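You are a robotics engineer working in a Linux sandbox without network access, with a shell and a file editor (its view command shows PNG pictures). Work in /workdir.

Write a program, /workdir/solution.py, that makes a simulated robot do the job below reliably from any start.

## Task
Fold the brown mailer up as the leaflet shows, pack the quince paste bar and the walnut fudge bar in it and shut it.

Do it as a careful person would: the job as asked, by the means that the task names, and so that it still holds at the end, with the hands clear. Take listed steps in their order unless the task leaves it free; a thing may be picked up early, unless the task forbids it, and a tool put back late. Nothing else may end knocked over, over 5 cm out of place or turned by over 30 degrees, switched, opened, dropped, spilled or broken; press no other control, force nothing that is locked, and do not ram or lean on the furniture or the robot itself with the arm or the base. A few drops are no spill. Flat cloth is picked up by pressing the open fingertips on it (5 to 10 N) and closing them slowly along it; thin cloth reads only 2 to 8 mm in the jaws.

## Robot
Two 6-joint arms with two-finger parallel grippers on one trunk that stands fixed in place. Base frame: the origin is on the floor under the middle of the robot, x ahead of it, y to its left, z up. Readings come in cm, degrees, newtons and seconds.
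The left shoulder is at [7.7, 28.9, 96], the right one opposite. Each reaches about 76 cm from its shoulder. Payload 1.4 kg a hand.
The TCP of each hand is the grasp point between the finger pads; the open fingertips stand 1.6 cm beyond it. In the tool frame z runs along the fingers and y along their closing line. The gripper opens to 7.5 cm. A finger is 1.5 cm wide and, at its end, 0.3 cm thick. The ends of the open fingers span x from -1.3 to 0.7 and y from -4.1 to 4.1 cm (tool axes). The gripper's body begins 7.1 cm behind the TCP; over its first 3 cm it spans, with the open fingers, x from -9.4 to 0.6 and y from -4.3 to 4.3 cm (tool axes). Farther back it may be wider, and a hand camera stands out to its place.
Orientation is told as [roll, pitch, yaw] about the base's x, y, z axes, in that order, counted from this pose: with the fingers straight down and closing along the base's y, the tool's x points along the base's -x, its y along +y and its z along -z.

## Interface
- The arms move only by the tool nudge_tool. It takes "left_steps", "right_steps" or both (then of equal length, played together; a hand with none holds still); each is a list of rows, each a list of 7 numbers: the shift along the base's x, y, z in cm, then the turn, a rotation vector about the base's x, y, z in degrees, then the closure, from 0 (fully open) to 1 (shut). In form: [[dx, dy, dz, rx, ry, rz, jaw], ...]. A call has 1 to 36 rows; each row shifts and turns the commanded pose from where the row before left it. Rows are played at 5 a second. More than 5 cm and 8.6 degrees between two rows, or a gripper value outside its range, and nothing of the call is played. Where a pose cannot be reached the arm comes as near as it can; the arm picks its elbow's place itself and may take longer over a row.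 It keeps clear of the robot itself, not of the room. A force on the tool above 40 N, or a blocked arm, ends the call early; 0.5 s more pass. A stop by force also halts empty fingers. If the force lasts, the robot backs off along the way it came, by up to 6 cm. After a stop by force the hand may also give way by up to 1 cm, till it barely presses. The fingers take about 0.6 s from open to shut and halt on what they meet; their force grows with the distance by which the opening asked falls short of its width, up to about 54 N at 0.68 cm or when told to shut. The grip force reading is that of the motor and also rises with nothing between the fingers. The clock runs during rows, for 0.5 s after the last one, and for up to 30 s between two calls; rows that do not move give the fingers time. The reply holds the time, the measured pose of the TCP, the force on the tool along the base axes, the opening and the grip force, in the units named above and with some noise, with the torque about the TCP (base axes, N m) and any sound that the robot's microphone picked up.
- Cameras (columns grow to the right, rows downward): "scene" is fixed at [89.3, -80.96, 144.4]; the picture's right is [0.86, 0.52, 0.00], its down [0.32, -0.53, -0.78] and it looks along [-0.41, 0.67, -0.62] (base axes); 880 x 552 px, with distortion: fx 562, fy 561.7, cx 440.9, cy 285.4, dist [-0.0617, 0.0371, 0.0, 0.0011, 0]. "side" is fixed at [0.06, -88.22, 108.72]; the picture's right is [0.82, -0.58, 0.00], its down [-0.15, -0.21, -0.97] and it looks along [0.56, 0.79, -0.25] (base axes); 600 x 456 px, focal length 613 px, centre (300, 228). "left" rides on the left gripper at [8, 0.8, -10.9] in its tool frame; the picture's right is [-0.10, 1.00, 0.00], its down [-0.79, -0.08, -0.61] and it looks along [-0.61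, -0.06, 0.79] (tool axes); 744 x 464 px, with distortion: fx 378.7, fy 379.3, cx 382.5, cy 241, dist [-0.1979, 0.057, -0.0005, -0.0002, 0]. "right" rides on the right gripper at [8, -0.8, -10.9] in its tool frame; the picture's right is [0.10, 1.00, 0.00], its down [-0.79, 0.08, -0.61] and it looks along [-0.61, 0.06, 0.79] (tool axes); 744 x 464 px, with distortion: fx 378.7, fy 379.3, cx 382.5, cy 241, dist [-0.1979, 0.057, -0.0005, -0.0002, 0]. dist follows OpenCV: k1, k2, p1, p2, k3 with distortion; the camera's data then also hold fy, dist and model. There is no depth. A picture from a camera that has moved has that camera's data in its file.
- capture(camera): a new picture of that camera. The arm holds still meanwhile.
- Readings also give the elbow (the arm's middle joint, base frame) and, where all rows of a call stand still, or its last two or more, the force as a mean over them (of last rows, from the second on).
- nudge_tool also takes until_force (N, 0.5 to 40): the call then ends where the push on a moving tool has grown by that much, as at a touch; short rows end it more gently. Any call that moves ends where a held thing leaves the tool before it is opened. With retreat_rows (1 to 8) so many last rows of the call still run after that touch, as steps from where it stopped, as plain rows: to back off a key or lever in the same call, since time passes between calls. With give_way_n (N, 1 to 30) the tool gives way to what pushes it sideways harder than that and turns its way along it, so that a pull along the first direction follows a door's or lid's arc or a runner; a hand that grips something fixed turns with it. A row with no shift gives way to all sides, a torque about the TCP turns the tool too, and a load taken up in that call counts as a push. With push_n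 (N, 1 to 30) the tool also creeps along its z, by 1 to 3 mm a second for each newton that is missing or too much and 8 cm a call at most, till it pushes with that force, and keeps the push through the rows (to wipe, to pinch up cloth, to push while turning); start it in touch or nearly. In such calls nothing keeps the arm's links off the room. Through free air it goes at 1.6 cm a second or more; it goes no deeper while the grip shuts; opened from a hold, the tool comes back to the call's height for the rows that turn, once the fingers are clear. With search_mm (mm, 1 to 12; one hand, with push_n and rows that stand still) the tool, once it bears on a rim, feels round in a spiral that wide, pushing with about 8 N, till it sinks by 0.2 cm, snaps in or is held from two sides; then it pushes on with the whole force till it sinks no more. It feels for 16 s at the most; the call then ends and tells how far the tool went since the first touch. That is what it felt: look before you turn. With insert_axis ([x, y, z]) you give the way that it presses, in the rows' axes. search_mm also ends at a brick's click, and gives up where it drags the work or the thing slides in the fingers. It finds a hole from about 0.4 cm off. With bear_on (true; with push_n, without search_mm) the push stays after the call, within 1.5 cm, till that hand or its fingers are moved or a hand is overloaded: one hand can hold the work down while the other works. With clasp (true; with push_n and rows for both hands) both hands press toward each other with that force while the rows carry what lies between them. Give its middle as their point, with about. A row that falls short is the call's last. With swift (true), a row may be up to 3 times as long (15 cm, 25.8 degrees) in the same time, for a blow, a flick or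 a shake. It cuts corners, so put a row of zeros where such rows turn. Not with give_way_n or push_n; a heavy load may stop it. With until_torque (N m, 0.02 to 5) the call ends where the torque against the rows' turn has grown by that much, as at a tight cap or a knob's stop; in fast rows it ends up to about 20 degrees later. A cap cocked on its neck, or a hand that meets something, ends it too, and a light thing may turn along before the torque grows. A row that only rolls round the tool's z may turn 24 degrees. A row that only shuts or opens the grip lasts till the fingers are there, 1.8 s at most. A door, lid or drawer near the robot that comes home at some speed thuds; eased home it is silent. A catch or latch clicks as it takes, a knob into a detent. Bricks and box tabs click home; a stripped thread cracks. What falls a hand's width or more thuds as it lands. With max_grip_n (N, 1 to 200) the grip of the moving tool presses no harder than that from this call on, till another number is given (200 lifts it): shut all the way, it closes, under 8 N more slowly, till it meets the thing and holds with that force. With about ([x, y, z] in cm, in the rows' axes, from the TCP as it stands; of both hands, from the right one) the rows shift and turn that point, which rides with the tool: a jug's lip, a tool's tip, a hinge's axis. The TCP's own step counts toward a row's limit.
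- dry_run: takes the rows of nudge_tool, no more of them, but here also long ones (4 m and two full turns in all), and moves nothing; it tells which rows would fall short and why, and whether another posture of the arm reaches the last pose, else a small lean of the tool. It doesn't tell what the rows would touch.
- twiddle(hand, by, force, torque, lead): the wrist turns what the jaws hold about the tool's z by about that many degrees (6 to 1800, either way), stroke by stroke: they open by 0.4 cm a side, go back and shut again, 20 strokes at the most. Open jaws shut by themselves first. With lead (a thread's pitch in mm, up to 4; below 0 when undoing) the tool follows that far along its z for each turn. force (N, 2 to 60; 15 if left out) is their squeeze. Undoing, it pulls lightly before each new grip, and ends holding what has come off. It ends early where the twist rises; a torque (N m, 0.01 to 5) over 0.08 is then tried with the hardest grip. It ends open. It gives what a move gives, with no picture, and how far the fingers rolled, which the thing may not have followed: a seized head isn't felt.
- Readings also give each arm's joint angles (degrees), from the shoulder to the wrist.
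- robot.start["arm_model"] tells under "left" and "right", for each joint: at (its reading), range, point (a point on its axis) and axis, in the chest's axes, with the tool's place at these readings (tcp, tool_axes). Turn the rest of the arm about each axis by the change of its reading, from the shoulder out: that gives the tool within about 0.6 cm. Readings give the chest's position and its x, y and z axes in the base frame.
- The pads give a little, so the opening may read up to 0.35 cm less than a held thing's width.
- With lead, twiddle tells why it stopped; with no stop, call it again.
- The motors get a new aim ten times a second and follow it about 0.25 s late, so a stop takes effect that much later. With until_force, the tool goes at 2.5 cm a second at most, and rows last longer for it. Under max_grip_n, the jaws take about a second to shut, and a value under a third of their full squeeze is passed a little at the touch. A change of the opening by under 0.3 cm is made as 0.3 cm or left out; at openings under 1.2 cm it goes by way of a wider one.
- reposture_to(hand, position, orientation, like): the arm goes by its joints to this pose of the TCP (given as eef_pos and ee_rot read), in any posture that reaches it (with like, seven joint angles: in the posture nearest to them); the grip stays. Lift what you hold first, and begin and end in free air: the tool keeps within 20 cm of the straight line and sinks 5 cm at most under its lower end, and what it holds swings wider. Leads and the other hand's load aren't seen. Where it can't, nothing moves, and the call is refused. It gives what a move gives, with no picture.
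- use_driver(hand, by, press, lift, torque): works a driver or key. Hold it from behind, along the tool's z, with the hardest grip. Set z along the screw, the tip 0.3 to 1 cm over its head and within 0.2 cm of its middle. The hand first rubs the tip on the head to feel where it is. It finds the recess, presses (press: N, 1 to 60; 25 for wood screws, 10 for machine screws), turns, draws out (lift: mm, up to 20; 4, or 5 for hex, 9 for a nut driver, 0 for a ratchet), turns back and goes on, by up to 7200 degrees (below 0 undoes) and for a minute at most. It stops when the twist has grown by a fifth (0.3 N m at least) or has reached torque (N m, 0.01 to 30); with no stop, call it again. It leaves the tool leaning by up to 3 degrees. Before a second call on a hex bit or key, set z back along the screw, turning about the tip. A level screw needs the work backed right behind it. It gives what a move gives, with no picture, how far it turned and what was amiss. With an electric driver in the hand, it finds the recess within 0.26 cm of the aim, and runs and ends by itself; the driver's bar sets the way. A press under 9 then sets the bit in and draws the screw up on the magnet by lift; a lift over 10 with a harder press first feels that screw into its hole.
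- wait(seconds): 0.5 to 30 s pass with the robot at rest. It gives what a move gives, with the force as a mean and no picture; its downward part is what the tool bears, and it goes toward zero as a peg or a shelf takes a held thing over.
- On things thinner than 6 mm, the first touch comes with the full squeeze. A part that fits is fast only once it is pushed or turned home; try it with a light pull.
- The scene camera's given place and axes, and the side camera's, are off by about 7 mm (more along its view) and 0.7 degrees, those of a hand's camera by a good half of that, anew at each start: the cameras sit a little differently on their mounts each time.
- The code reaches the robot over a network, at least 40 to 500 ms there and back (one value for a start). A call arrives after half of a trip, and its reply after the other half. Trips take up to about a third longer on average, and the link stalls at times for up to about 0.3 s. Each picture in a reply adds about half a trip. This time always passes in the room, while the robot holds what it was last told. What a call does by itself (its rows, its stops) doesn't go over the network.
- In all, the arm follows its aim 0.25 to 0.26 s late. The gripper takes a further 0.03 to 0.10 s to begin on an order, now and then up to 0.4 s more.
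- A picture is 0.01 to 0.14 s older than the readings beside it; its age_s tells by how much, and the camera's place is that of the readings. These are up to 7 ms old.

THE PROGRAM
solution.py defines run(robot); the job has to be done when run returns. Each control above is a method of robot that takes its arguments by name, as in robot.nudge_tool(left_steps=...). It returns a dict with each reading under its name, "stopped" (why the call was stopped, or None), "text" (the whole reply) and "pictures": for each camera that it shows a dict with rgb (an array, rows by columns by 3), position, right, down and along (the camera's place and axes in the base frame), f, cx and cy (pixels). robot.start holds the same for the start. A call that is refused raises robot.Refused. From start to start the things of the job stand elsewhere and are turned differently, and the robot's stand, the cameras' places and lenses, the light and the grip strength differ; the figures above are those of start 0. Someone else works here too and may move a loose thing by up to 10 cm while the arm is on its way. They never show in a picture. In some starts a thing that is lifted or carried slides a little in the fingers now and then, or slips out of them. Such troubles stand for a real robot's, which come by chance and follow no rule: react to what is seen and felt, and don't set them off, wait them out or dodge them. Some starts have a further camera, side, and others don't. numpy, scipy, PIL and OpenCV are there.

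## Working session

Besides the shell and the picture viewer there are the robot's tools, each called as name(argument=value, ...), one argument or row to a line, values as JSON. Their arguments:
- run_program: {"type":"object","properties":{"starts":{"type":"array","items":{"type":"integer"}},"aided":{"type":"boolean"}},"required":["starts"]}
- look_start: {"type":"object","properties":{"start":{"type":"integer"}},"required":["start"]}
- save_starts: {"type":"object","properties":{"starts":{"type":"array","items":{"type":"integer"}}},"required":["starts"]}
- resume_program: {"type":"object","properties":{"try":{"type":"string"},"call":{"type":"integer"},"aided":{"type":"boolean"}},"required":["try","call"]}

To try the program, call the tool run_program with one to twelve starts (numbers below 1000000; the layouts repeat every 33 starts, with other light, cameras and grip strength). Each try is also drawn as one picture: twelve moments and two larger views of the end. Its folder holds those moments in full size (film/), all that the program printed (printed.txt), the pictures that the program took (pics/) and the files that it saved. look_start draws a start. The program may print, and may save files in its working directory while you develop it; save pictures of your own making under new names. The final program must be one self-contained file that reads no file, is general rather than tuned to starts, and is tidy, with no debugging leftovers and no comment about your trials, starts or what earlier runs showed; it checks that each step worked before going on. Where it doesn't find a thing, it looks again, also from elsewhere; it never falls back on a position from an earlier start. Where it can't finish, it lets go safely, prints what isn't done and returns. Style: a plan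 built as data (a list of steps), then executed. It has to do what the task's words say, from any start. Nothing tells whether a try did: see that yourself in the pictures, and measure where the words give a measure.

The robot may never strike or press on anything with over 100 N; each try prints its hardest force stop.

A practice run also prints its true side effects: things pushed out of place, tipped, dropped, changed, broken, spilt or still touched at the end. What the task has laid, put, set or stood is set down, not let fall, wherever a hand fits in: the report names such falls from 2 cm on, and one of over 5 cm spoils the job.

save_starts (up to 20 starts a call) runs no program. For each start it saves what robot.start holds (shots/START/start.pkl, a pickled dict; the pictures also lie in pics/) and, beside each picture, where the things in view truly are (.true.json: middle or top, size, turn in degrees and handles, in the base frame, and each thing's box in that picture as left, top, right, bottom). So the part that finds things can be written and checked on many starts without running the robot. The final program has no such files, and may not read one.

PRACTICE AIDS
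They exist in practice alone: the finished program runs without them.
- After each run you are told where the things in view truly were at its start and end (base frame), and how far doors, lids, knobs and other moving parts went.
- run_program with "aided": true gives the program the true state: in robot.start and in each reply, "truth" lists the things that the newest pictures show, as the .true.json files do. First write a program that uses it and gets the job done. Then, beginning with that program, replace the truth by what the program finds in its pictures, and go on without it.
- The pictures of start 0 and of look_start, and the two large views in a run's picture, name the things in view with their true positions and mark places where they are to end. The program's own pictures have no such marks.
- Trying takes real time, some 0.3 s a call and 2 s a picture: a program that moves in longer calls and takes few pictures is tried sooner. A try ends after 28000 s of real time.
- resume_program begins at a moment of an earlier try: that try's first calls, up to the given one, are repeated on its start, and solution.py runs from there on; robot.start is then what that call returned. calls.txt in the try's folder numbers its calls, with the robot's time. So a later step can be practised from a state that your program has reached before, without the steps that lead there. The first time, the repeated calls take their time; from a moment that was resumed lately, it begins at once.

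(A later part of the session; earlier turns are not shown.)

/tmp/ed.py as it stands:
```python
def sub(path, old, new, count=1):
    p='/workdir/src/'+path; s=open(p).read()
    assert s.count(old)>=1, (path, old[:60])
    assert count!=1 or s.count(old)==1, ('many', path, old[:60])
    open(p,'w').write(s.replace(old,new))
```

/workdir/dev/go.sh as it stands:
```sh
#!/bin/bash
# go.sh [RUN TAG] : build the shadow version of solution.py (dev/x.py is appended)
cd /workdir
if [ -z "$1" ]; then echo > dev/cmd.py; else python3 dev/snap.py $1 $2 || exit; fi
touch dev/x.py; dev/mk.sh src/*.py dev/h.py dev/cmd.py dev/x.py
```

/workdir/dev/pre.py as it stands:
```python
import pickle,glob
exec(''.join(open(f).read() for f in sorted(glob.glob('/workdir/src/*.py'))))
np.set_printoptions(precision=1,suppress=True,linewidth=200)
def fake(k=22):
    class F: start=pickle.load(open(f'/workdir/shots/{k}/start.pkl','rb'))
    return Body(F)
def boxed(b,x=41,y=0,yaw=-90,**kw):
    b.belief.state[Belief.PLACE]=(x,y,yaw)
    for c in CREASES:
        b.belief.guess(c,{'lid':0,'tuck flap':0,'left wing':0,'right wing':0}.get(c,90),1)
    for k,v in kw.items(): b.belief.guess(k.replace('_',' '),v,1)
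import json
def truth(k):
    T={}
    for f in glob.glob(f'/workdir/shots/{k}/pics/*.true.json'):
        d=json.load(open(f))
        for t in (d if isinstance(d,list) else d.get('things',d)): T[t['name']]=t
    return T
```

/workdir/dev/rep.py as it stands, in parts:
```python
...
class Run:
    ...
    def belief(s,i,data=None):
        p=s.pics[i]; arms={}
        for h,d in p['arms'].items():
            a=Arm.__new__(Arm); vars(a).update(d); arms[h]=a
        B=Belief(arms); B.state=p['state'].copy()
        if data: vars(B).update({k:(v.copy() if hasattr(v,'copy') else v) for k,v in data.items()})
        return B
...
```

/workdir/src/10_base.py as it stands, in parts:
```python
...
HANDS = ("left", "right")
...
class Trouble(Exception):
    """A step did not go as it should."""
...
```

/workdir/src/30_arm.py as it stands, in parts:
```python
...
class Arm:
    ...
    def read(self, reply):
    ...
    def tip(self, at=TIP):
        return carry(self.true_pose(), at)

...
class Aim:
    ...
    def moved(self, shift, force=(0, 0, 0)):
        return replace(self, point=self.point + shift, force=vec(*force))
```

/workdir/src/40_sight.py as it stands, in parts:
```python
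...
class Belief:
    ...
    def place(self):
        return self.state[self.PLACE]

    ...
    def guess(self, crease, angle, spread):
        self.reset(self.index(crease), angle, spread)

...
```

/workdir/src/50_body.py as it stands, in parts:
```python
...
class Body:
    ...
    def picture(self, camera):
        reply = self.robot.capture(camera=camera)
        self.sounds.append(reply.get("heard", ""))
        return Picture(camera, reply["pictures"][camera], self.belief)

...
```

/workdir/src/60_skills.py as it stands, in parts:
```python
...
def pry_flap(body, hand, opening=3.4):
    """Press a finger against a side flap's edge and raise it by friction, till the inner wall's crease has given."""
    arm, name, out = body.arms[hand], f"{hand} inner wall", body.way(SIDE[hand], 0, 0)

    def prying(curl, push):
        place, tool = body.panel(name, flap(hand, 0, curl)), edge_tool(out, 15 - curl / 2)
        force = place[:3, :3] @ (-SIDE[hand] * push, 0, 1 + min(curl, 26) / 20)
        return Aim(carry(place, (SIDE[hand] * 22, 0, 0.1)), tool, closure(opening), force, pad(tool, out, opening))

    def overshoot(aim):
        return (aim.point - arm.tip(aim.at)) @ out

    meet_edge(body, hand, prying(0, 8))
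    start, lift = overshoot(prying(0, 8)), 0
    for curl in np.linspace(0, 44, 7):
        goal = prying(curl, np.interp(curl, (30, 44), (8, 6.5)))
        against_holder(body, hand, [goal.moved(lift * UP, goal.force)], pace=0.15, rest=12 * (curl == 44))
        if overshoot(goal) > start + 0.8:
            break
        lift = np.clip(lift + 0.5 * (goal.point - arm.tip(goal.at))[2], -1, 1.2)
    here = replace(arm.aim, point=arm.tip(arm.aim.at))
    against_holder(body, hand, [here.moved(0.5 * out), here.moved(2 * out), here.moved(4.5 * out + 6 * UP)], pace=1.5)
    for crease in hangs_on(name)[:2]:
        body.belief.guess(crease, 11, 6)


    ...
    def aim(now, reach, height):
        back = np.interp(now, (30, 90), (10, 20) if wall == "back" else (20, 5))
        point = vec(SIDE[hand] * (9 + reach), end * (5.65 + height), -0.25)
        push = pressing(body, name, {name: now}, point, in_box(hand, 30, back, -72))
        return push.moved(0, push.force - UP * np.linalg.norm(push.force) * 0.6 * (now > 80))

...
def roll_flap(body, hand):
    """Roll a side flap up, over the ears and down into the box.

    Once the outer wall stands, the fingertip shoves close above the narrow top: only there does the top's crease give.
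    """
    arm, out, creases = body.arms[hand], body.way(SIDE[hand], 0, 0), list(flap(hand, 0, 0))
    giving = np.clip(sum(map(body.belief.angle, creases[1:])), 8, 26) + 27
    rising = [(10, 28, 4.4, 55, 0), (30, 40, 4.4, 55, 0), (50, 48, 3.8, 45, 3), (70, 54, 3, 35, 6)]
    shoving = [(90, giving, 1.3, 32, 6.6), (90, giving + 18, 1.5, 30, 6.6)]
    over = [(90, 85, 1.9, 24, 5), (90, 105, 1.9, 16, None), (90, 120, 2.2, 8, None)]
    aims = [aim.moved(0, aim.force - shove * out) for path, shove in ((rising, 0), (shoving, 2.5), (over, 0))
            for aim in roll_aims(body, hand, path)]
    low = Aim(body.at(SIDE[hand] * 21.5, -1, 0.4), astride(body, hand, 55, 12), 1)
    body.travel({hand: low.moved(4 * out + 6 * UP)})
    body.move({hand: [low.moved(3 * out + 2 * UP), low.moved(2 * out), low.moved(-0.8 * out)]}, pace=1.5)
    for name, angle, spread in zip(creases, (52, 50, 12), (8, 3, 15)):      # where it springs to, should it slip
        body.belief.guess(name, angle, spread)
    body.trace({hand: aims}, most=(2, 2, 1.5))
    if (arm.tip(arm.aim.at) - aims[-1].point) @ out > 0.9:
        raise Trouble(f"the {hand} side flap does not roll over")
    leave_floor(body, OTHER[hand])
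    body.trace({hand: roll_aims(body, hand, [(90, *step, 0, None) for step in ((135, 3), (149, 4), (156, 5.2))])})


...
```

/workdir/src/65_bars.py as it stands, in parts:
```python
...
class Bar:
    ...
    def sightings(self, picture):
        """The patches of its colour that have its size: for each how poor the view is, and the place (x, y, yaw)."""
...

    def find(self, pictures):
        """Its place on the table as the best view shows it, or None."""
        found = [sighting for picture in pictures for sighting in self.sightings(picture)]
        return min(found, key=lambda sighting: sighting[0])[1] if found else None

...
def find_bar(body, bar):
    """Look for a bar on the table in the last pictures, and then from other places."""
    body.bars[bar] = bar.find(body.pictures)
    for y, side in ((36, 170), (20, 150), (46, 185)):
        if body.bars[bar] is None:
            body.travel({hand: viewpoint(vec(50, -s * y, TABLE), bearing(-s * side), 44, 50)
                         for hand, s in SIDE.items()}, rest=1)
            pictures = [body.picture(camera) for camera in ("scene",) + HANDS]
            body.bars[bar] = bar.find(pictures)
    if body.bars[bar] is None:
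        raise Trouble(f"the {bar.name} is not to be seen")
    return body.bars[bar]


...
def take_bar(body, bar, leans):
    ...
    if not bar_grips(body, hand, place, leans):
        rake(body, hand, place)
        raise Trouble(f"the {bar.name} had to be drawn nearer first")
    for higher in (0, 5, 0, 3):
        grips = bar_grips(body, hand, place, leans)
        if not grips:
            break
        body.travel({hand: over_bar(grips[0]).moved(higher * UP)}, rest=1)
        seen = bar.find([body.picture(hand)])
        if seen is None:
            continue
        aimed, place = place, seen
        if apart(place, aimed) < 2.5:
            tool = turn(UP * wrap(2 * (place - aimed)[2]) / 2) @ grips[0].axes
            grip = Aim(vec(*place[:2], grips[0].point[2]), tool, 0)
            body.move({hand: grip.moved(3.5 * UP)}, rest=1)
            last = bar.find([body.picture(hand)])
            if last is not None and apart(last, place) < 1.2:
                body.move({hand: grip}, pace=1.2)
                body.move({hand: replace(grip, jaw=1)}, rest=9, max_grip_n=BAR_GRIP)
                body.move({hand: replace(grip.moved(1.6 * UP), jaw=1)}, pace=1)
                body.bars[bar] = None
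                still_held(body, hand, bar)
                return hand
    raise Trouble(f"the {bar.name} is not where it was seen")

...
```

```bash
cd /workdir; cat dev/lg.sh; cat dev/pries.py; python3 dev/pries.py 82; cat dev/h.py | head -150
```

```text
#!/bin/bash
# lg.sh RUN_START FROM TO [exclude regex]
r=${1%_*}; k=${1#*_}; f=$(printf "/workdir/runs/%03d_start%s/log.txt" $r $k)
sed -n "/^== $2/,/^== $3/p" $f | grep -a -v -E "${4:-stand_back|let_go}" | sed 's/-0\.0\b/0/g; s/ 0\.0\b/ 0/g; s/(0\.0\b/(0/g; s/,74\.[12] /,/; s/ t0)/)/; s/ True / /; s/  */ /g' | cut -c1-${C:-170}
#!/usr/bin/env python3
"""pries.py RUN...: every pry (rows until the end, peak, set, belief) and the insertion that follows"""
import sys,glob,re
for run in sys.argv[1:]:
  for f in sorted(glob.glob('/workdir/runs/%03d_start*/log.txt'%int(run))):
    st={}; out=[]; n=0; peak=None; nroll=0
    for l in open(f,errors='ignore'):
        w=l.split()
        if l.startswith('=='):
            if out: print(f.split('/')[-2][1:].replace('start',''),*out)
            out=[]; nroll=0; tag=w[1]; h='R' if tag.startswith('10.') else 'L'; continue
        for k,v in re.findall(r'(\w+)=(-?\d+)(?![/\d])',l): st[k]=int(v)
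        if len(w)<3: continue
        if w[1]=='pry_flap':
            if not n: peak=(0,0); slip=''
            n+=1; a=(st.get(h+'top',0),st.get(h+'in',0)); peak=max(peak,a,key=sum)
        elif w[0].startswith('look') and n:
            b={k:v for k,v in re.findall(r'(\w+)=(-?\d+)/',l)}
            out.append('%s pry%d pk%d+%d set%d+%d(%s,%s)'%(tag,n-1,*peak,st.get(h+'top',0),st.get(h+'in',0),b.get(h+'top','.'),b.get(h+'in','.'))); n=0
        elif w[1]=='roll_flap':
            nroll+=1
            if nroll in(2,3,4):
                e=re.search(r'e\((\S+) (\S+) (\S+?)\)',l.split(' l(' if h=='R' else ' r(')[0]); s=1 if h=='R' else -1
                out.append('| e%.1f %d,%d,%d'%(s*float(e[1]) if e else 0,*(st.get(h+x,0) for x in('out','top','in'))))
82_102 10.1 pry7 pk14+22 set0+5(.,.) | e0.6 0,2,7 | e0.0 12,10,15 | e0.0 38,10,15
82_102 11.1 pry7 pk15+30 set0+12(3,7) | e0.0 0,0,12 | e0.0 12,6,20 | e0.0 35,8,22
82_104 10.1 pry7 pk14+19 set-2+4(.,.) 10.1 pry7 pk13+31 set0+13(7,6) | e0.0 0,0,13 | e0.0 11,6,21 | e0.0 34,9,24
82_104 11.1 pry7 pk15+30 set-2+11(4,5) | e0.0 0,2,13 | e0.0 13,8,21 | e0.0 36,8,21
82_114 10.1 pry6 pk15+17 set0+3(3,.) | e1.3 0,0,3 | e1.4 0,15,19 | e-1.0 0,3,22
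82_114 | e0.0 0,3,22 | e-0.1 9,8,28 | e0.0 23,13,40
82_114 | e0.0 52,34,76 | e-0.1 52,34,76 | e0.0 52,34,76
82_115 10.1 pry7 pk15+22 set-2+8(3,5) | e0.0 0,1,10 | e0.0 11,8,19 | e0.0 35,8,19
82_115 11.1 pry7 pk15+29 set-1+10(3,7) | e0.0 0,2,13 | e-0.2 13,7,19 | e0.0 36,7,21
82_118 10.1 pry7 pk15+24 set-2+9(3,5) | e0.5 0,1,11 | e0.0 12,8,19 | e0.0 37,8,19
82_118 11.1 pry7 pk14+24 set1+7(.,.) | e0.4 0,2,7 | e0.0 11,10,18 | e0.0 36,10,18
82_119 10.1 pry7 pk15+26 set2+9(7,4) | e0.0 0,4,9 | e0.0 12,10,18 | e0.0 34,12,19
82_119 11.1 pry7 pk16+29 set5+12(.,.) | e0.0 0,5,12 | e0.0 11,11,19 | e0.0 33,14,22
82_120 10.1 pry7 pk15+29 set-1+11(3,7) | e0.0 0,0,11 | e0.0 11,8,21 | e0.0 35,8,21
82_120 11.1 pry7 pk15+30 set-1+11(2,7) | e0.5 0,0,11 | e0.0 12,7,20 | e0.0 36,9,23
82_121 10.1 pry7 pk15+28 set2+10(.,7) | e0.0 0,2,10 | e0.0 11,10,19 | e0.0 35,11,21
82_121 11.1 pry6 pk14+14 set-1+2(.,.) 11.1 pry7 pk16+27 set3+10(.,.) | e0.0 0,3,10 | e0.0 11,10,19 | e0.0 33,13,21
82_122 10.1 pry7 pk15+30 set-1+11(7,4) | e0.0 0,-1,11 | e0.0 10,7,21 | e0.0 35,9,21
82_122 11.1 pry7 pk15+30 set-1+11(4,7) | e0.6 1,1,11 | e0.0 12,7,21 | e0.0 37,7,21
82_126 10.1 pry7 pk15+28 set-1+10(3,.) | e0.0 0,-1,10 | e0.0 10,8,20 | e0.0 34,10,22
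82_126 11.1 pry7 pk15+30 set4+12(.,7) | e0.0 0,4,12 | e0.0 11,10,19 | e0.0 33,12,22
82_130 10.1 pry7 pk15+30 set2+11(7,6) | e0.0 0,2,11 | e0.0 10,9,20 | e0.0 33,11,22
82_130 11.1 pry7 pk18+26 set6+10(.,.) | e0.0 0,6,10 | e0.0 11,12,18 | e0.0 34,12,18
82_131 10.1 pry7 pk15+21 set-2+6(2,.) | e0.0 0,1,8 | e0.0 12,8,17 | e0.0 36,8,17
82_131 11.1 pry7 pk15+33 set0+14(6,5) | e0.0 0,0,14 | e0.0 12,6,22 | e0.0 35,6,24

import pickle, base64, zlib, time, traceback
np.set_printoptions(precision=1, suppress=True, linewidth=200)
SHORT={'brown mailer ':'','left ':'L','right ':'R','front ':'f','back ':'b','inner wall':'in','outer wall':'out','wall top':'top','lid wing':'wing','tuck flap':'tuck'}
def short(k):
    for a,b in SHORT.items(): k=k.replace(a,b)
    return k
BARS={b.name:b for b in (QUINCE,FUDGE)}
LOGF=open('log.txt','w')
def log(*a): print(*a,file=LOGF,flush=True)
_print=print
def print(*a,**k):
    _print(*a,**k)
    if 'file' not in k: _print(*a,file=LOGF,flush=True)
def arm_data(a): return {q:(dict(vars(w)) if q=='aim' else w) for q,w in vars(a).items()}
class Spy:
    """wraps the robot: keeps truth and call count; the program itself never sees the truth"""
    def __init__(s,robot):
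        s.robot=robot; s.start=robot.start; s.Refused=robot.Refused; s.T={}; s.n=0; s.r=robot.start; s.take(robot.start)
        s.snaps={}; s.pics=[]; s.last={}; s.tag=''; s.npic=0; s.fits=[]
    def take(s,r):
        s.seen=[]
        for t in r.get('truth') or []:
            o=s.T.get(t['name']); s.T[t['name']]=t; s.seen.append(t['name'])
            if o and t['name'] in BARS and np.linalg.norm(np.subtract(o['centre'],t['centre']))>.4: log('   ',t['name'],np.round(t['centre'],1),'y%.0f t%.0f'%(t['yaw'],t.get('tilt',0)))
        if 'time' in r and 'left_eef_pos' in r: s.r=r
    def __getattr__(s,name):
        def f(**kw):
            r=getattr(s.robot,name)(**kw); s.n+=1; s.take(r)
            extra={k:v for k,v in r.items() if not k.startswith(('left_','right_','chest','left joints','right joints')) and k not in('stopped','text','time','truth','pictures','stops so far','taken')}
            if extra or r.get('stopped'): log('  EXTRA',s.n,name,extra,r.get('stopped'))
            return r
        return f
    def angle(s,c): return s.T.get('brown mailer '+c.replace('wing','lid wing'),{'now':np.nan})['now']
    def place(s):
        m=s.T.get('brown mailer',{'centre':[0,0,0],'yaw':0}); return np.r_[m['centre'][:2],m['yaw']]
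    def M(s):
        m=s.T.get('brown mailer')
        return 'M(%.1f,%.1f,%.1f y%.0f t%.0f)'%(*m['centre'],m['yaw'],m['tilt']) if m else ''
    def changed(s):
        o=[]
        for c in CREASES:
            v=s.angle(c)
            if abs(v-s.last.get(c,0))>=1.5: o.append('%s=%.0f'%(short(c),v)); s.last[c]=v
        m=s.T.get('brown mailer')
        if m:
            p=np.r_[m['centre'],m['yaw']/5,m['tilt']/5]
            if abs(p-s.last.get('M',0)).max()>.25: o.append(s.M()); s.last['M']=p
        return ' '.join(o)
    def errors(s,B,lim=3):
        e=B.place-s.place(); e[2]=wrap(e[2])
        return 'err(%.1f %.1f %.1f) '%tuple(e)+' '.join('%s=%.0f/%.0f'%(short(c),B.angle(c),s.angle(c)) for c in CREASES if abs(B.angle(c)-s.angle(c))>lim)
    def mark(s,b,tag):
        d={k:v for k,v in vars(b).items() if k not in('robot','arms','belief','pictures','bars','done') and not callable(v)}
        d['arms']={h:arm_data(a) for h,a in b.arms.items()}
        d['belief']={k:v for k,v in vars(b.belief).items() if k!='arms'}
        d['bars']={k.name:v for k,v in b.bars.items()}; d['done']={getattr(k,'name',k) for k in b.done}
        s.tag=tag; s.snaps[tag]=(s.n,tag,pickle.dumps(d)); pickle.dump(s.snaps,open('snaps.pkl','wb'))
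def restore(b,blob):
    d=pickle.loads(blob)
    for h,a in d.pop('arms').items():
        a['aim']=Aim(**a['aim']); vars(b.arms[h]).update(a)
    bd=d.pop('belief'); vars(b.belief).update(bd)
    if 'loose' not in bd and b.belief.jitter>1: b.belief.loose=[c for c in CREASES if 'top' not in c]
    b.bars={BARS[k]:v for k,v in d.pop('bars').items()}; b.done={BARS.get(k,k) for k in d.pop('done')}; vars(b).update(d)
S=None
def wrapped(cls,name):
    def deco(f):
        old=getattr(cls,name); setattr(cls,name,lambda *a,**k:f(old,*a,**k))
    return deco
WANT=[]
@wrapped(Body,'trace')
def _(old,b,routes,*a,**k):
    WANT[:]=[dict(zip(routes,x)) for x in zip(*routes.values())]
    try: return old(b,routes,*a,**k)
    finally: WANT.clear()
@wrapped(Body,'move')
def _(old,b,routes,*a,**k):
    try: return old(b,routes,*a,**k)
    finally:
        o=[]; W=WANT.pop(0) if WANT else None
        for h in routes:
            A=b.arms[h]; p=b.local(A.tip(A.aim.at)); e=p-b.local((W[h] if W else A.aim).point); F=turn(-UP*b.belief.place[2])@A.force
            o.append('%s(%.1f %.1f %.1f)'%(h[0],*p)+('e(%.1f %.1f %.1f)'%tuple(e) if np.linalg.norm(e)>.5 else '')+('F(%.0f %.0f %.0f)'%tuple(F) if np.linalg.norm(F)>5 else '')+('w%.2f g%.0f'%(A.opening,S.r[h+'_grasp_force']) if A.jaw>.85 and A.opening>.15 and S.r[h+'_grasp_force']>2 else ''))
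        who=[f.name for f in traceback.extract_stack() if f.name not in('_','<lambda>','move','trace','travel','against_holder')][-1]
        log(' ',S.n,who,' '.join(o),S.changed())
@wrapped(Body,'picture')
def _(old,b,camera):
    reply=b.robot.capture(camera=camera); shot=reply['pictures'][camera]; b.sounds.append(reply.get('heard',''))
    P=Picture(camera,shot,b.belief); P.number=len(S.pics)
    S.pics.append(dict(call=S.n,tag=S.tag,camera=camera,shot={k:v for k,v in shot.items() if k!='rgb'},arms={h:arm_data(a) for h,a in b.arms.items()},
                       state=b.belief.state.copy(),truth=dict(S.T),seen=list(S.seen)))
    return P
TALLY=[0,0]
@wrapped(Belief,'fit')
def _(old,B,pictures):
    r=old(B,pictures); TALLY[:]=r[2:]; return r
@wrapped(Belief,'learn')
def _(old,B,pictures,*a,**k):
    rec=dict(tag=S.tag,pics=[p.number for p in pictures],belief={k:(v.copy() if hasattr(v,'copy') else v) for k,v in vars(B).items() if k!='arms'},a=a,k=k)
    ok=old(B,pictures,*a,**k); rec['after']=B.state.copy(); S.fits.append(rec)
    seen,met=TALLY
    log(' look#%d'%(len(S.fits)-1),S.n,''.join(p.camera[0] for p in pictures),ok,'%d/%d'%(met,seen),S.errors(B),'|',S.changed())
    return ok
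@wrapped(Bar,'find')
def _(old,bar,pictures,*a,**k):
    place=old(bar,pictures,*a,**k); t=S.T.get(bar.name)
    e=None if place is None or not t else np.r_[place[:2]-t['centre'][:2],wrap(2*(place[2]-t['yaw']))/2]
    log(' bar',bar.name[:6],[p.number for p in pictures],place,'err',e)
    return place
def dump(): pickle.dump((S.pics,S.fits),open('looks.pkl','wb'))
def shadow(number,step):
    count=[0]
    def action(b):
        count[0]+=1; S.mark(b,'%d.%d'%(number,count[0])); dump()
        log('== %s %s call %d t%.0f'%(S.tag,step.goal,S.n,S.r['time']),S.M(),S.errors(b.belief))
        if STOP and number>=STOP[0]: raise KeyboardInterrupt
        return step.action(b)
    return replace(step,action=action)
STOP=[]
real_run=run
def boot(robot):
    global S
    S=Spy(robot); b=Body(S); first=0
    if 'SNAP' in globals():
        S.n,tag,blob=pickle.loads(zlib.decompress(base64.b64decode(SNAP))); restore(b,blob); first=int(tag.split('.')[0])
        b.pictures=[b.picture(c) for c in ('scene',)+HANDS]
    return b,first
def run(robot):
    global Body
    b,first=boot(robot); PLAN[:]=[shadow(i,st) for i,st in enumerate(PLAN)][first:]
    kind=Body; Body=lambda r:b; t0=time.process_time()
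    try: EXP(b) if 'EXP' in globals() else real_run(S)
    except KeyboardInterrupt: pass
    except Exception: print(traceback.format_exc()[-900:])
    finally: Body=kind; dump()
    print('END',S.tag,'call',S.n,'t%.0f'%S.r['time'],'cpu%.0f'%(time.process_time()-t0),'pics',len(S.pics),S.M(),S.errors(b.belief))
    print('tries',' '.join(k for k in S.snaps if not k.endswith('.1')))
def side_state(b,hand,t=''):
    o,tp,i=(S.angle(f'{hand} {n}') for n in ('outer wall','wall top','inner wall')); A=b.arms[hand]
    u=9.32+6.1*cos(o)+.68*cos(o+tp)+6.17*cos(o+tp+i); z=.15+6.1*sin(o)+.68*sin(o+tp)+6.17*sin(o+tp+i)
    print(t,'w%.2f g%.1f'%(A.opening,S.r[hand+'_grasp_force']),b.local(A.tip()),'Fz%.0f'%A.force[2],'%.1f %.1f %.1f tab %.2f %.2f'%(o,tp,i,u,z),
          'walls %.1f %.1f ears %.1f %.1f'%tuple(S.angle(n) for n in ('front wall','back wall',hand+' front ear',hand+' back ear')),S.M()[-14:],''.join(b.sounds))
```

```bash
cd /workdir; cat dev/t_bar3.py; cat dev/t_bar2.py; ls shots | tr '\n' ' '; ls shots/19; ls runs | tail -30 | tr '\n' ' '
```

```text
exec(open('/workdir/dev/rep.py').read())
import sys,re,collections
C=collections.Counter(); ERR=collections.defaultdict(list)
for name in sys.argv[1:]:
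    R=Run(name); lines=[l for l in open(R.dir+'/log.txt') if l.startswith(' bar ')]; done=set()
    for l in lines:
        ids=tuple(map(int,re.search(r'\[([\d, ]+)\]',l)[1].split(','))); bar=QUINCE if 'quince' in l else FUDGE
        if (ids,bar) in done or bar is QUINCE and not os.environ.get('Q'): continue
        done.add((ids,bar)); t=R.pics[ids[-1]]['truth'].get(bar.name)
        if not t or t['centre'][2]>75.1: continue
        tp=np.r_[t['centre'][:2],t['yaw']]
        for gain in (1,1.2,1.45):
            ps=[]
            for i in ids:
                rgb=np.minimum(R.rgb(i)*gain,253).astype(np.uint8); ps.append(Picture(R.pics[i]['camera'],dict(R.pics[i]['shot'],rgb=rgb),R.belief(i)))
            new=bar.find(ps)
            for p in ps: p.likenesses=lambda c,p=p:[p.likeness(c)]*2
            old=bar.find(ps)
            for k,p in (('new',new),('old',old)):
                key=(gain,'close' if len(ids)==1 else 'far',k); C[key+('n',)]+=1
                if p is None: C[key+('miss',)]+=1
                else: ERR[key].append(apart(p,tp))
            if (new is None and (old is not None or len(ids)==1)) or (new is not None and apart(new,tp)>1.5): print(name,ids,gain,'new',new,'old',old,'true',tp)
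for key in sorted(ERR): print(key,C[key+('n',)],'miss',C[key+('miss',)],'err med %.2f max %.2f'%(np.median(ERR[key]),max(ERR[key])))
exec(open('/workdir/dev/pre.py').read())
import sys
def load_pic(run,name,b):
    d=json.load(open(f'/workdir/runs/{run}/pics/{name}.json')); d['rgb']=cv2.imread(f'/workdir/runs/{run}/pics/{name}.png')[...,::-1].copy()
    cam=name.split('_')[1]
    old=Picture.covered; Picture.covered=lambda s,*a,**k: np.zeros(s.smooth.shape[:2],np.uint8)
    try: return Picture(cam,d,b.belief)
    finally: Picture.covered=old
if __name__=='__main__':
    b=fake(23)
    P=load_pic('081_start122','065_right',b)
    print(P.table_colour())
    L=P.likeness('yellow')
    plane=TABLE_GRID+UP*.62*1.7
    col=sample(L,P.project(plane))>.5
    count, patches = cv2.connectedComponents(cv2.dilate(col.astype(np.uint8), np.ones((13, 13), np.uint8)))
    for p in range(1,count):
        pts=plane[col&(patches==p)]
        if len(pts)>50: print(len(pts),cv2.minAreaRect(pts[:,:2].astype(np.float32)))
    for y in range(60,230,8):
        x=int(np.interp(y,(60,220),(360,355))); print(y,P.smooth[y,x],'%.2f %.2f %.2f'%(P.warmth[y,x],P.greenness[y,x],L[y,x]),P.smooth[y,x+25])
    im=np.hstack([P.smooth[:300,250:550,::-1],np.repeat(L[:300,250:550,None]*255,3,2)]); cv2.imwrite('view/s.jpg',cv2.resize(im,None,fx=2,fy=2))
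0 1 10 11 12 13 14 15 16 17 18 19 2 20 21 22 23 24 25 26 27 28 29 3 30 31 32 4 5 6 7 8 9 pics
start.pkl
078_start28 078_start4 078_start7 078_start9 079_start9 080_start2 081_start105 081_start107 081_start109 081_start116 081_start117 081_start119 081_start122 081_start124 081_start125 081_start128 081_start129 081_start131 082_start102 082_start104 082_start114 082_start115 082_start118 082_start119 082_start120 082_start121 082_start122 082_start126 082_start130 082_start131 
```

```bash
cd /workdir; C=150 dev/lg.sh 82_114 10.1 10.4 | head -150
```

```text
== 10.1 fold and lock the right side wall call 256 t479 M(41.5,-0.2,y-90) err(-0.4 0 0) Lfear=90/85 Rfear=82/86
 257 hold_floor l(-3.6 -4.7 13.0) 
 258 hold_down l(-2.0 -0.6 1.0) 
 259 hold_down l(-2.0 -0.7 0.7)e(0 -0.4 0.4)F(-1 -1 22) 
 260 straighten_walls r(7.6 -9.9 11.1) 
 261 straighten_walls r(7.7 -6.0 3.6)e(0.2 0.2 0.4) fwall=92
 262 straighten_walls r(7.6 -9.3 14.3) fwall=85
 263 straighten_walls r(17.9 -1.6 15.0) 
 264 straighten_walls r(7.9 10.8 2.5) 
 265 straighten_walls r(7.9 6.3 2.3)e(0.1 -0.2 -0.5) bwall=92 Rwing=2
 266 straighten_walls r(20.0 6.3 10.6) bwall=88
 267 meet_edge r(23.6 -0.2 6.9) 
 268 meet_edge r(23.3 -0.1 0.9) 
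 269 meet_edge r(22.0 -0.2 0.1)F(9 -1 1) l(-1.8 -0.8 0.7)e(0.2 -0.5 0.4)F(-4 -1 22) 
 270 pry_flap r(22.0 -0.2 0.1)F(9 -1 -1) l(-1.8 -0.8 0.7)e(0.2 -0.5 0.4)F(-6 -2 22) 
 271 pry_flap r(21.9 -0.2 1.2)F(8 1 -1) l(-1.8 -0.8 0.7)e(0.2 -0.5 0.4)F(-6 -3 23) Rout=2 Rtop=3 Rin=3
 272 pry_flap r(21.7 -0.2 1.6)F(9 0 1) l(-1.8 -0.8 0.7)e(0.2 -0.5 0.4)F(-6 -3 24) Rout=-0 Rtop=7 Rin=7
 273 pry_flap r(21.5 -0.2 2.5)F(8 1 1) l(-1.8 -0.8 0.7)e(0.2 -0.5 0.4)F(-5 -3 23) Rtop=11 Rin=12
 274 pry_flap r(21.0 -0.2 3.4)e(-0.2 -0.2 0.4)F(8 1 2) l(-1.8 -0.8 0.7)e(0.2 -0.5 0.4)F(-4 -2 24) Rtop=15 Rin=17
 275 pry_flap r(18.6 0.3 3.6)e(-2.3 0.3 0)F(5 -1 2) l(-1.8 -0.7 0.7)e(0.2 -0.4 0.4)F(-4 -2 24) Rtop=-0 Rin=3
 276 pry_flap r(23.2 0 9.7) l(-2.0 -0.7 0.8)e(0 -0.4 0.5)F(-2 -1 24) 
 look#20 279 slr 288/317 err(-0.4 -0.2 -0.2) Lfear=90/85 Rfear=82/86 Rtop=3/-0 | 
 280 roll_flap r(25.7 -1.2 6.3) 
 281 roll_flap r(22.0 -1.1 0.2)e(1.3 -0.1 -0.2)F(7 -1 1) 
 282 roll_flap r(20.9 -0.5 3.8)e(1.4 0.5 -0.3)F(6 1 0) Rtop=15 Rin=19
 283 roll_flap r(15.7 -1.5 8.0)e(-1.0 -0.5 0.2) Rtop=3 Rin=22
 284 roll_flap r(12.4 -1.7 9.5)e(-0.6 -0.7 0.3) 
 285 roll_flap r(9.8 -1.4 8.8)e(0 -0.4 -0.4) 
 286 roll_flap r(7.3 -1.7 8.6)e(-1.3 -0.7 0.5) 
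 287 roll_flap r(8.0 -1.4 7.4)e(0.1 -0.4 -0.5) 
 288 roll_flap r(9.3 -1.1 5.6)e(2.3 -0.1 -1.5) 
 289 roll_flap r(6.5 -1.1 6.4) 
 290 roll_flap r(6.1 -0.6 5.9)e(-0.6 0.4 0.3) 
 291 ease_off l(-4.2 -5.9 11.2)e(-0.1 -0.4 -0.3) 
 292 leave_floor l(-17.8 -5.4 11.4) 
 293 roll_flap r(5.7 -1.6 4.4)e(-0.7 -0.6 -0.1) bwall=86 Rfear=82 M(40.6,-0.1,y-95)
 294 roll_flap r(5.9 -1.1 3.2)e(-0.5 -0.1 0.1) Rbear=75
 295 roll_flap r(6.2 -0.7 2.0) Rbear=65
 296 close_wall r(7.8 -0.9 1.6) Rbear=62
 297 close_wall r(9.2 -1.3 1.3) Rfear=84
fold and lock the right side wall: the right side wall does not close
 look#21 307 slr 728/775 err(-0.3 0 0.5) Lfear=92/85 Rbear=79/63 Rout=-6/0 Rtop=46/3 Rin=-8/22 | 
== 10.2 fold and lock the right side wall call 307 t582 M(40.5,-0.4,y-95) err(-0.3 0 0.5) Lfear=92/85 Rbear=79/63 Rout=-6/0 Rtop=46/3 Rin=-8/22
 308 hold_floor l(-3.9 -5.0 12.9) 
 309 hold_down l(-2.0 -0.4 1.0) 
 310 hold_down l(-2.0 -0.4 0.8)F(-2 -1 23) 
 311 straighten_walls r(7.7 -10.2 11.0)e(0.2 -0.5 -0.2) 
 312 straighten_walls r(7.6 -6.2 3.6)F(2 -4 2) fwall=92
 313 straighten_walls r(7.7 -9.5 14.2) fwall=85
 314 straighten_walls r(18.1 -1.8 14.8) 
 315 straighten_walls r(7.9 10.7 3.1) 
 316 straighten_walls r(8.1 6.3 2.5)F(-0 5 -2) bwall=92
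 317 straighten_walls r(20.1 5.9 10.5)e(0.3 -0.6 -0.3) bwall=88
 318 roll_flap r(25.7 -1.5 6.3)e(0.2 -0.5 -0.1) 
 319 roll_flap r(20.7 -1.4 0.4) 
 320 roll_flap r(19.4 -1.5 4.2)e(-0.1 -0.5 0.2) Rout=9 Rtop=8 Rin=28
 321 roll_flap r(16.9 -1.2 7.5) bwall=82 Rbear=65 Rout=23 Rtop=13 Rin=40
 322 roll_flap r(13.1 -0.6 9.3) bwall=77 Rbear=73 Rout=43 Rtop=16 Rin=48
 323 roll_flap r(9.6 -0.8 9.7)e(-0.2 0.2 0.5) fwall=83 Rfear=84 Rbear=80 Rout=60 Rtop=18 Rin=54
 324 roll_flap r(7.3 -1.2 8.0)e(-0.8 -0.2 0.2) Rfear=85 Rbear=83 Rout=68 Rin=80
 325 roll_flap r(7.7 -1.3 7.1)e(0.2 -0.3 -0.4) Rout=62 Rin=95
 326 roll_flap r(7.5 -1.3 6.9)e(0.5 -0.3 -0.2)F(1 -2 5) Rbear=88 Rout=66
 327 roll_flap r(6.8 -1.3 6.4)F(3 -2 7) bwall=85 Rfear=89 Rbear=132 Rout=87 Rtop=5 Rin=105
 328 roll_flap r(6.2 -1.3 6.3)e(-0.5 -0.3 0.6)F(2 -3 8) bwall=92 Rfear=100 Rbear=148 Rout=92
 329 ease_off l(-3.4 -5.7 11.3) 
 330 leave_floor l(-17.4 -5.2 11.4) Rbear=147
 331 roll_flap r(5.5 -1.0 4.9)e(-1.0 0 0.4) bwall=89 Rfear=89 Rbear=89 Rout=87 Rtop=15 Rin=119 Rwing=-1 M(41.1,0.4,y-95)
 332 roll_flap r(5.5 -0.8 3.5)e(-1.0 0.2 0.4) Rout=90 Rin=132
 333 roll_flap r(5.6 -0.6 2.5)e(-0.7 0.4 0.7) Rtop=19
 334 close_wall r(7.1 -0.7 2.2)e(-0.8 0.3 0.9) Rtop=21 M(41.1,0.1,y-94)
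 335 close_wall r(8.1 -0.6 2.0)e(-0.9 0.4 0.7)w0.85 g33 Rtop=58 Rin=122 M(41.0,0.4,74.6 y-94 t3)
 337 stroke_wall r(9.1 -1.5 2.7)e(0.4 -0.5 -0.2) Rtop=50 Rin=120 M(40.3,-0.3,74.7 y-95 t4)
 339 stroke_wall r(9.5 -2.0 2.1)e(0.5 -1.0 -0.8)F(0 -1 7)w0.83 g43 Rtop=59 M(39.6,-0.1,74.4 y-94 t2)
 340 stroke_wall r(9.6 -2.1 1.8)e(0.6 -1.1 -1.1)F(0 0 13)w0.83 g43 M(39.6,-0.2,y-94)
 341 stroke_wall r(9.5 -2.1 1.8)e(0.5 -1.1 -1.1)F(-1 -0 17)w0.83 g43 
 342 stroke_wall r(9.4 -2.2 1.8)e(0.4 -1.2 -1.1)F(0 1 19)w0.85 g43 
 343 stroke_wall r(9.5 -2.2 1.9)w0.83 g42 
 345 stroke_wall r(8.9 -1.1 2.9) bwall=86 Rtop=52 M(40.3,0.1,74.9 y-94 t8)
 347 stroke_wall r(9.5 -2.2 1.9)e(0.5 -1.2 -1.0)F(-2 1 8)w0.90 g6 Rtop=60 M(39.7,-0.1,y-94)
 348 stroke_wall r(9.4 -2.4 1.4)e(0.4 -1.4 -1.5)F(-2 2 8)w0.90 g7 
 349 stroke_wall r(9.4 -2.4 1.3)w0.92 g7 
 351 stroke_wall r(9.1 -1.4 2.5)e(0.3 -0.4 -0.4) Rtop=54 Rin=118 M(40.3,-0.1,75.0 y-94 t7)
 353 stroke_wall r(9.8 -2.7 1.3)e(0.8 -1.7 -1.6)F(-1 0 7)w0.90 g12 Rtop=60 Rin=119 M(39.5,-0.4,y-94)
 354 stroke_wall r(9.8 -2.8 1.4)w0.90 g13 M(39.5,-0.4,74.3 y-95 t2)
 356 stroke_wall r(9.1 -1.1 3.0) Rtop=54 Rin=118 M(40.7,0.0,75.3 y-94 t11)
 358 stroke_wall r(9.5 -2.4 1.5)e(0.5 -1.4 -1.4)F(-1 1 8)w0.87 g14 Rtop=60 Rin=120 M(39.9,-0.2,y-94)
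 359 stroke_wall r(9.5 -2.5 1.5)w0.87 g14 
 361 stroke_wall r(9.0 -1.3 2.8) bwall=84 Rtop=54 Rin=117 M(40.9,0.0,75.0 y-94 t8)
 363 stroke_wall r(9.5 -2.2 1.6)e(0.5 -1.2 -1.3)F(-1 -0 8)w0.85 g26 Rtop=60 Rin=120 M(40.3,-0.1,y-94)
 364 stroke_wall r(9.4 -2.3 1.7)w0.85 g26 M(40.4,-0.2,74.4 y-94 t2)
 365 stroke_wall r(9.4 -1.3 2.4) Rfear=86 Rbear=86 Rout=60 Rtop=34 Rin=76 M(40.5,-0.2,y-93)
 366 stroke_wall r(9.1 -5.2 11.5) Rout=52 M(40.3,0.1,y-95)
 look#22 370 slr 696/814 err(-0.4 -0.4 -0.2) Lfear=88/84 Lbear=76/81 Rfear=82/86 Rbear=79/86 Rtop=71/34 Rin=104/76 | 
 look#23 374 slr 703/795 err(-0.4 -0.3 -0.3) Lfear=88/84 Rfear=81/86 Rbear=79/86 Rtop=69/34 Rin=40/76 | 
== 10.3 fold and lock the right side wall call 374 t708 M(40.3,0.1,y-95) err(-0.4 -0.3 -0.3) Lfear=88/84 Rfear=81/86 Rbear=79/86 Rtop=69/34 Rin=40/76
 375 hold_floor l(-3.9 -4.7 13.0) 
 376 hold_down l(-2.1 -0.5 1.0) 
 377 hold_down l(-2.1 -0.7 0.7)e(-0.1 -0.4 0.4)F(-1 -2 22) 
 378 roll_flap r(25.6 -1.5 6.2)e(0.1 -0.5 -0.2) 
 379 roll_flap r(20.7 -1.4 0.4) 
 380 roll_flap r(19.4 -1.5 4.2)e(-0.1 -0.5 0.1) 
 381 roll_flap r(16.7 -1.1 7.9) 
 382 roll_flap r(13.0 -1.0 9.2) 
 383 roll_flap r(9.9 -1.2 8.9) 
 384 roll_flap r(7.5 -1.9 7.6)e(-0.6 -0.9 -0.2) Rout=54
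 385 roll_flap r(7.9 -1.7 6.9)e(0.3 -0.7 -0.6) Rout=50 Rtop=35 Rin=83
 386 roll_flap r(7.8 -1.4 6.7)e(0.8 -0.4 -0.4) Rfear=95 Rbear=92 Rout=55
 387 roll_flap r(7.4 -1.4 6.5)e(0.5 -0.4 0.1)F(2 -3 5) fwall=91 Rfear=135 Rbear=88 Rout=78 Rtop=20 Rin=95
 388 roll_flap r(7.2 -1.5 6.5)e(0.4 -0.5 0.8)F(4 -4 10) Rfear=137 Rtop=18
 389 ease_off l(-3.7 -5.8 11.2) Rtop=26 Rin=89 M(41.0,0.9,y-95)
 390 leave_floor l(-17.5 -5.5 11.4) 
 391 roll_flap r(5.3 -0.3 6.5)e(-1.2 0.7 2.0)F(6 -3 11) Rfear=130 Rtop=31 Rin=85 M(41.4,1.5,y-95)
 392 roll_flap r(5.3 -0.2 6.5)e(-1.1 0.8 3.4)F(7 -8 28) Rout=80
 393 roll_flap r(2.2 3.2 6.6)e(-4.1 4.2 4.9)F(5 -6 24) bwall=82 Rtop=27 Rin=89 M(44.6,4.0,y-94)
fold and lock the right side wall: the right hand has strayed from its way
 look#24 403 slr False 78/958 err(-5.0 -5.6 0.7) Lfear=88/84 Rfear=81/86 Rbear=79/86 Rtop=50/32 Rin=12/76 | 
 look#25 403 slr 481/508 err(-0.4 -0.2 0.6) Lfear=90/84 Rfear=82/86 Rbear=79/86 Rtop=51/32 Rin=57/76 | 
 404 turn_by_front_wall l(0.3 -7.1 11.9) 
 405 turn_by_front_wall l(-0.3 -6.0 2.7) 
 406 turn_by_front_wall l(-0.3 -6.1 2.5)w0.23 g28 fwall=82
 407 turn_by_front_wall l(6.0 -9.0 2.8)w0.23 g27 M(41.6,0.1,74.3 y-90 t1)
 408 turn_by_front_wall l(6.1 -9.0 2.8) 
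 409 turn_by_front_wall l(6.0 -9.2 11.5) 
 look#26 413 slr 684/760 err(-0.3 -0.1 0.2) Lfear=90/84 Rfear=82/86 Rbear=79/86 Rtop=50/32 Rin=58/76 | 
== 10.4 fold and lock the right side wall call 413 t783 M(41.6,0.1,y-90) err(-0.3 -0.1 0.2) Lfear=90/84 Rfear=82/86 Rbear=79/86 Rtop=50/32 Rin=58/76
```

```bash
cd /workdir; grep -a -n " bar \|^==\|fudge" runs/082_start131/log.txt | cut -c1-160 | tail -40; cat dev/rep.py; ls shots/pics | head -8; ls shots/pics | wc -l
```

```text
42: bar walnut [24, 25, 26] [ 43.6 -35.7  12.3] err [-0.1  0.4 -1.7]
44: bar walnut [27] [ 44.1 -36.3  14. ] err [ 0.4 -0.2  0. ]
46: bar walnut [28] [ 44.1 -35.9  14. ] err [0.4 0.2 0. ]
49:    walnut fudge bar [ 43.6 -36.2  76.3] y-166 t1
51:    walnut fudge bar [ 42.8 -41.8  76.1] y-180 t0
53:    walnut fudge bar [ 42.6 -41.8  74.8] y-180 t0
59:== 3.1 lay the blank crosswise call 61 t79 M(40.1,-8.1,74.1 y-126 t0) err(0.1 0.2 -0.6) 
74:== 4.1 raise the front wall call 79 t107 M(37.1,8.1,74.2 y-178 t0) err(0.1 0.3 -0.2) 
100:== 5.1 raise the back wall call 109 t167 M(37.2,8.1,74.1 y-178 t0) err(0.1 0.2 -0.5) fwall=69/65
135:== 6.1 stand both walls upright call 149 t256 M(37.2,8.1,74.1 y-178 t0) err(0.1 0.3 -0.2) 
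151:== 7.1 turn the mailer to face the robot call 167 t292 M(37.1,8.1,74.1 y-178 t0) err(0.2 0.2 -1.0) 
160:== 7.2 turn the mailer to face the robot call 177 t315 M(40.4,1.5,74.1 y-108 t0) err(0.1 0.1 -0.0) 
169:== 8.1 fold the left ears in call 187 t332 M(41.2,-0.1,74.1 y-90 t0) err(0.1 0.1 -0.2) 
202:== 9.1 fold the right ears in call 221 t399 M(41.2,-0.1,74.1 y-90 t0) err(0.1 0.0 -0.2) Lfear=90/84 Lbear=87/82
235:== 10.1 fold and lock the right side wall call 255 t466 M(41.2,-0.1,74.1 y-90 t0) err(0.1 0.1 -0.1) fwall=74/79 Lfear=90/84
287:== 11.1 fold and lock the left side wall call 312 t587 M(39.7,-0.4,74.1 y-87 t0) err(0.1 0.1 -0.1) Lfear=88/83 Lbear=86/82 Rtop=89/93 Rin=90/86
332:== 12.1 pack the quince paste bar call 362 t685 M(39.9,-2.1,74.1 y-87 t0) err(0.1 0.1 -0.4) Ltop=90/93 Lin=90/86 Rtop=90/93 Rin=90/86
333: bar quince [74, 75, 76] None err None
335: bar quince [77, 78, 79] [42.3 41.4  0. ] err [0.3 0.  0. ]
337: bar quince [80] [ 42.6  42.3 178.9] err [ 0.6  0.9 -1.1]
339: bar quince [81] [ 43.  42. 180.] err [1.  0.6 0. ]
341:    quince paste bar [42.1 41.8 74.9] y179 t0
343:    quince paste bar [41.8 41.7 76.1] y179 t1
345:    quince paste bar [35.4 19.7 76.3] y93 t10
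348:    quince paste bar [38.4 -1.7 81.5] y92 t10
350:    quince paste bar [39.4 -2.1 79.2] y92 t11
352:    quince paste bar [39.7 -2.  75.5] y92 t6
360:== 13.1 pack the walnut fudge bar call 388 t723 M(39.6,-2.1,74.1 y-86 t0) err(0.2 0.2 -0.1) Ltop=90/93 Lin=90/86 Rtop=90/93 Rin=90/86
361: bar walnut [85, 86, 87] [ 61.  -63.4  29.6] err [ 18.4 -21.6  29.6]
367:pack the walnut fudge bar: the walnut fudge bar had to be drawn nearer first
376:== 13.2 pack the walnut fudge bar call 404 t753 M(39.6,-2.1,74.1 y-86 t0) err(0.2 0.1 -0.2) Ltop=89/93 Lin=90/86 Rtop=90/93 Rin=90/86
377: bar walnut [88, 89, 90] [ 59.2 -63.   26.6] err [ 16.6 -21.2  26.6]
382:pack the walnut fudge bar: the walnut fudge bar had to be drawn nearer first
391:== 13.3 pack the walnut fudge bar call 418 t782 M(39.6,-2.1,74.1 y-86 t0) err(0.1 0.1 -0.1) Ltop=89/93 Lin=90/86 Rtop=90/93 Rin=90/86
392: bar walnut [91, 92, 93] [ 56.9 -62.3  29.2] err [ 14.3 -20.5  29.2]
397:pack the walnut fudge bar: the walnut fudge bar had to be drawn nearer first
406:== 13.4 pack the walnut fudge bar call 432 t810 M(39.6,-2.1,74.1 y-86 t0) err(0.1 0.1 -0.1) Ltop=89/93 Lin=90/86 Rtop=90/93 Rin=90/86
407: bar walnut [94, 95, 96] [ 57.6 -62.3  45. ] err [ 15.  -20.5  45. ]
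412:pack the walnut fudge bar: the walnut fudge bar had to be drawn nearer first
421:Not done: pack the walnut fudge bar; fold the left wing; fold the right wing; fold the tuck flap; tip the lid forward; shut the lid
exec(open('/workdir/dev/pre.py').read())
import os
class Run:
    def __init__(s,name):
        r,k=name.split('_'); s.dir=f'/workdir/runs/{int(r):03d}_start{k}'; s.k=int(k)
        s.pics,s.fits=pickle.load(open(s.dir+'/looks.pkl','rb'))
        s.files=sorted((f for f in glob.glob(s.dir+'/pics/*.png') if not os.path.basename(f).startswith('000')),key=lambda f:int(os.path.basename(f).split('_')[0]))[-len(s.pics):]
    def belief(s,i,data=None):
        p=s.pics[i]; arms={}
        for h,d in p['arms'].items():
            a=Arm.__new__(Arm); vars(a).update(d); arms[h]=a
        B=Belief(arms); B.state=p['state'].copy()
        if data: vars(B).update({k:(v.copy() if hasattr(v,'copy') else v) for k,v in data.items()})
        return B
    def rgb(s,i): return cv2.imread(s.files[i])[...,::-1]
    def picture(s,i):
        P=Picture(s.pics[i]['camera'],dict(s.pics[i]['shot'],rgb=s.rgb(i)),s.belief(i)); P.rgb=s.rgb(i); P.truth=s.pics[i]['truth']; return P
    def fit(s,n):
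        f=s.fits[n]; return s.belief(f['pics'][0],f['belief']),[s.picture(i) for i in f['pics']]
def true_state(T):
    m=T['brown mailer']; return np.r_[m['centre'][:2],m['yaw']],np.array([T.get('brown mailer '+c.replace('wing','lid wing'),{'now':0})['now'] for c in CREASES])
def sheet(ims,cols=2,W=700,name='/workdir/view/s.jpg'):
    H=int(W*.627); out=[]
    for im in ims:
        if im.ndim==2: im=np.stack([im]*3,-1)
        s=min(W/im.shape[1],H/im.shape[0]); im=cv2.resize(np.ascontiguousarray(im.astype(np.uint8)),None,fx=s,fy=s,interpolation=cv2.INTER_AREA if s<1 else cv2.INTER_CUBIC)[:H,:W]
        c=np.zeros((H,W,3),np.uint8); c[:im.shape[0],:im.shape[1]]=im; out.append(c)
    while len(out)%cols: out.append(out[0]*0)
    cv2.imwrite(name,np.vstack([np.hstack(out[i:i+cols]) for i in range(0,len(out),cols)])[...,::-1],[1,88])
def grey(like): return np.nan_to_num(like,nan=.3)*255
def draw(P,place,angles,colour=(0,255,0),im=None):
    im=P.rgb.copy() if im is None else im; poses=panel_poses(place,angles)
    for n,p in PANELS.items():
        for q in P.project(carry(poses[n],p.rim)): cv2.circle(im,tuple(int(x) for x in q),0,colour,-1)
    return im
def crop(P,im,place,half=17,z=6):
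    c=P.project(vec(place[0],place[1],74+z)); r=int(half*P.focal[0]/np.linalg.norm(P.place[:3,3]-vec(place[0],place[1],78)))
    return cv2.getRectSubPix(np.ascontiguousarray(im),(int(2*r*1.3),int(2*r*1.3*.627)),tuple(map(float,c)))
0ls: cannot access 'shots/pics': No such file or directory
ls: cannot access 'shots/pics': No such file or directory
```

```bash
cd /workdir; cat > /tmp/e1.py <<'EOF'
exec(open('/tmp/ed.py').read())
sub('60_skills.py','''    start, lift = overshoot(prying(0, 8)), 0
''','''    start, lift, slipped = overshoot(prying(0, 8)), 0, False
''')
sub('60_skills.py','''        if overshoot(goal) > start + 0.8:
            break
''','''        slipped = overshoot(goal) > start + 0.8
        if slipped:
            break
''')
sub('60_skills.py','''        body.belief.guess(crease, 11, 6)
''','''        body.belief.guess(crease, *((0, 2) if slipped else (11, 6)))
''')
sub('60_skills.py','''low.moved(-0.8 * out)]}, pace=1.5)
    for name, angle, spread''','''low.moved(-0.8 * out)]}, pace=1.5)
    if (arm.tip() - arm.aim.point) @ out > 0.85:
        for name in creases[1:]:
            body.belief.guess(name, 0, 1)
        raise Trouble(f"the fingertip does not get under the {hand} side flap")
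    for name, angle, spread''')
sub('65_bars.py','''    def find(self, pictures):
        """Its place on the table as the best view shows it, or None."""
        found = [sighting for picture in pictures for sighting in self.sightings(picture)]
''','''    def find(self, pictures, near=None):
        """Its place on the table as the best view shows it, or None; with `near`, only around that place."""
        found = [(doubt, place) for picture in pictures for doubt, place in self.sightings(picture)
                 if near is None or np.linalg.norm((place - near)[:2]) < 15]
''')
sub('65_bars.py','''    """Look for a bar on the table in the last pictures, and then from other places."""
    body.bars[bar] = bar.find(body.pictures)
''','''    """Look for a bar in the last pictures and then from other places: around where it lay, and at last anywhere."""
    near, pictures = body.bars.get(bar), list(body.pictures)
    body.bars[bar] = bar.find(pictures, near)
''')
sub('65_bars.py','''            pictures = [body.picture(camera) for camera in ("scene",) + HANDS]
            body.bars[bar] = bar.find(pictures)
    if body.bars[bar] is None:
''','''            pictures += [body.picture(camera) for camera in ("scene",) + HANDS]
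            body.bars[bar] = bar.find(pictures[-3:], near)
    if body.bars[bar] is None:
        body.bars[bar] = bar.find(pictures)
    if body.bars[bar] is None:
''')
sub('65_bars.py','''        seen = bar.find([body.picture(hand)])
''','''        seen = bar.find([body.picture(hand)], place)
''')
sub('65_bars.py','''            last = bar.find([body.picture(hand)])
''','''            last = bar.find([body.picture(hand)], place)
''')
EOF
python3 /tmp/e1.py; python3 dev/pries.py 77 78 79 80 | grep -o "| e[-0-9.]* [-0-9,]* | e[-0-9.]* [-0-9,]* " | awk '$2!="e0.0"' | head -30; dev/go.sh
```

```text
| e-0.5 41,40,15 | e0.0 69,43,15 
| e1.6 46,144,-36 | e2.5 27,149,-29 
| e0.9 0,0,8 | e0.0 12,8,17 
| e-0.6 51,42,9 | e0.1 74,45,9 
| e1.5 0,-1,6 | e0.1 12,7,16 
| e-0.6 44,49,9 | e0.0 69,54,9 
| e-0.7 43,41,18 | e0.0 67,48,18 
| e-0.8 43,45,17 | e0.2 64,57,20 
| e-0.9 51,57,16 | e0.4 68,69,16 
| e0.5 0,2,12 | e0.0 12,9,20 
| e-0.5 50,40,16 | e0.0 68,44,16 
| e-0.7 51,56,16 | e0.4 66,66,16 
| e-0.7 45,39,16 | e0.0 73,43,16 
| e-0.5 50,51,13 | e0.0 66,60,13 
| e0.7 0,3,8 | e0.0 12,10,17 
| e0.4 0,1,7 | e0.0 11,10,17 
| e0.5 0,2,10 | e0.0 10,10,19 
| e0.8 0,0,8 | e0.0 12,8,16 
| e-1.1 47,51,9 | e0.3 69,55,9 
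| e0.5 0,0,11 | e0.0 12,7,20 
| e-1.0 45,45,11 | e0.1 67,52,11 
| e0.8 0,1,7 | e0.0 11,9,17 
| e-0.9 40,53,10 | e0.5 75,53,10 
| e0.6 0,2,10 | e0.0 12,9,18 
| e1.3 0,-2,5 | e0.4 11,7,14 
| e0.5 0,4,8 | e0.0 13,10,15 
```

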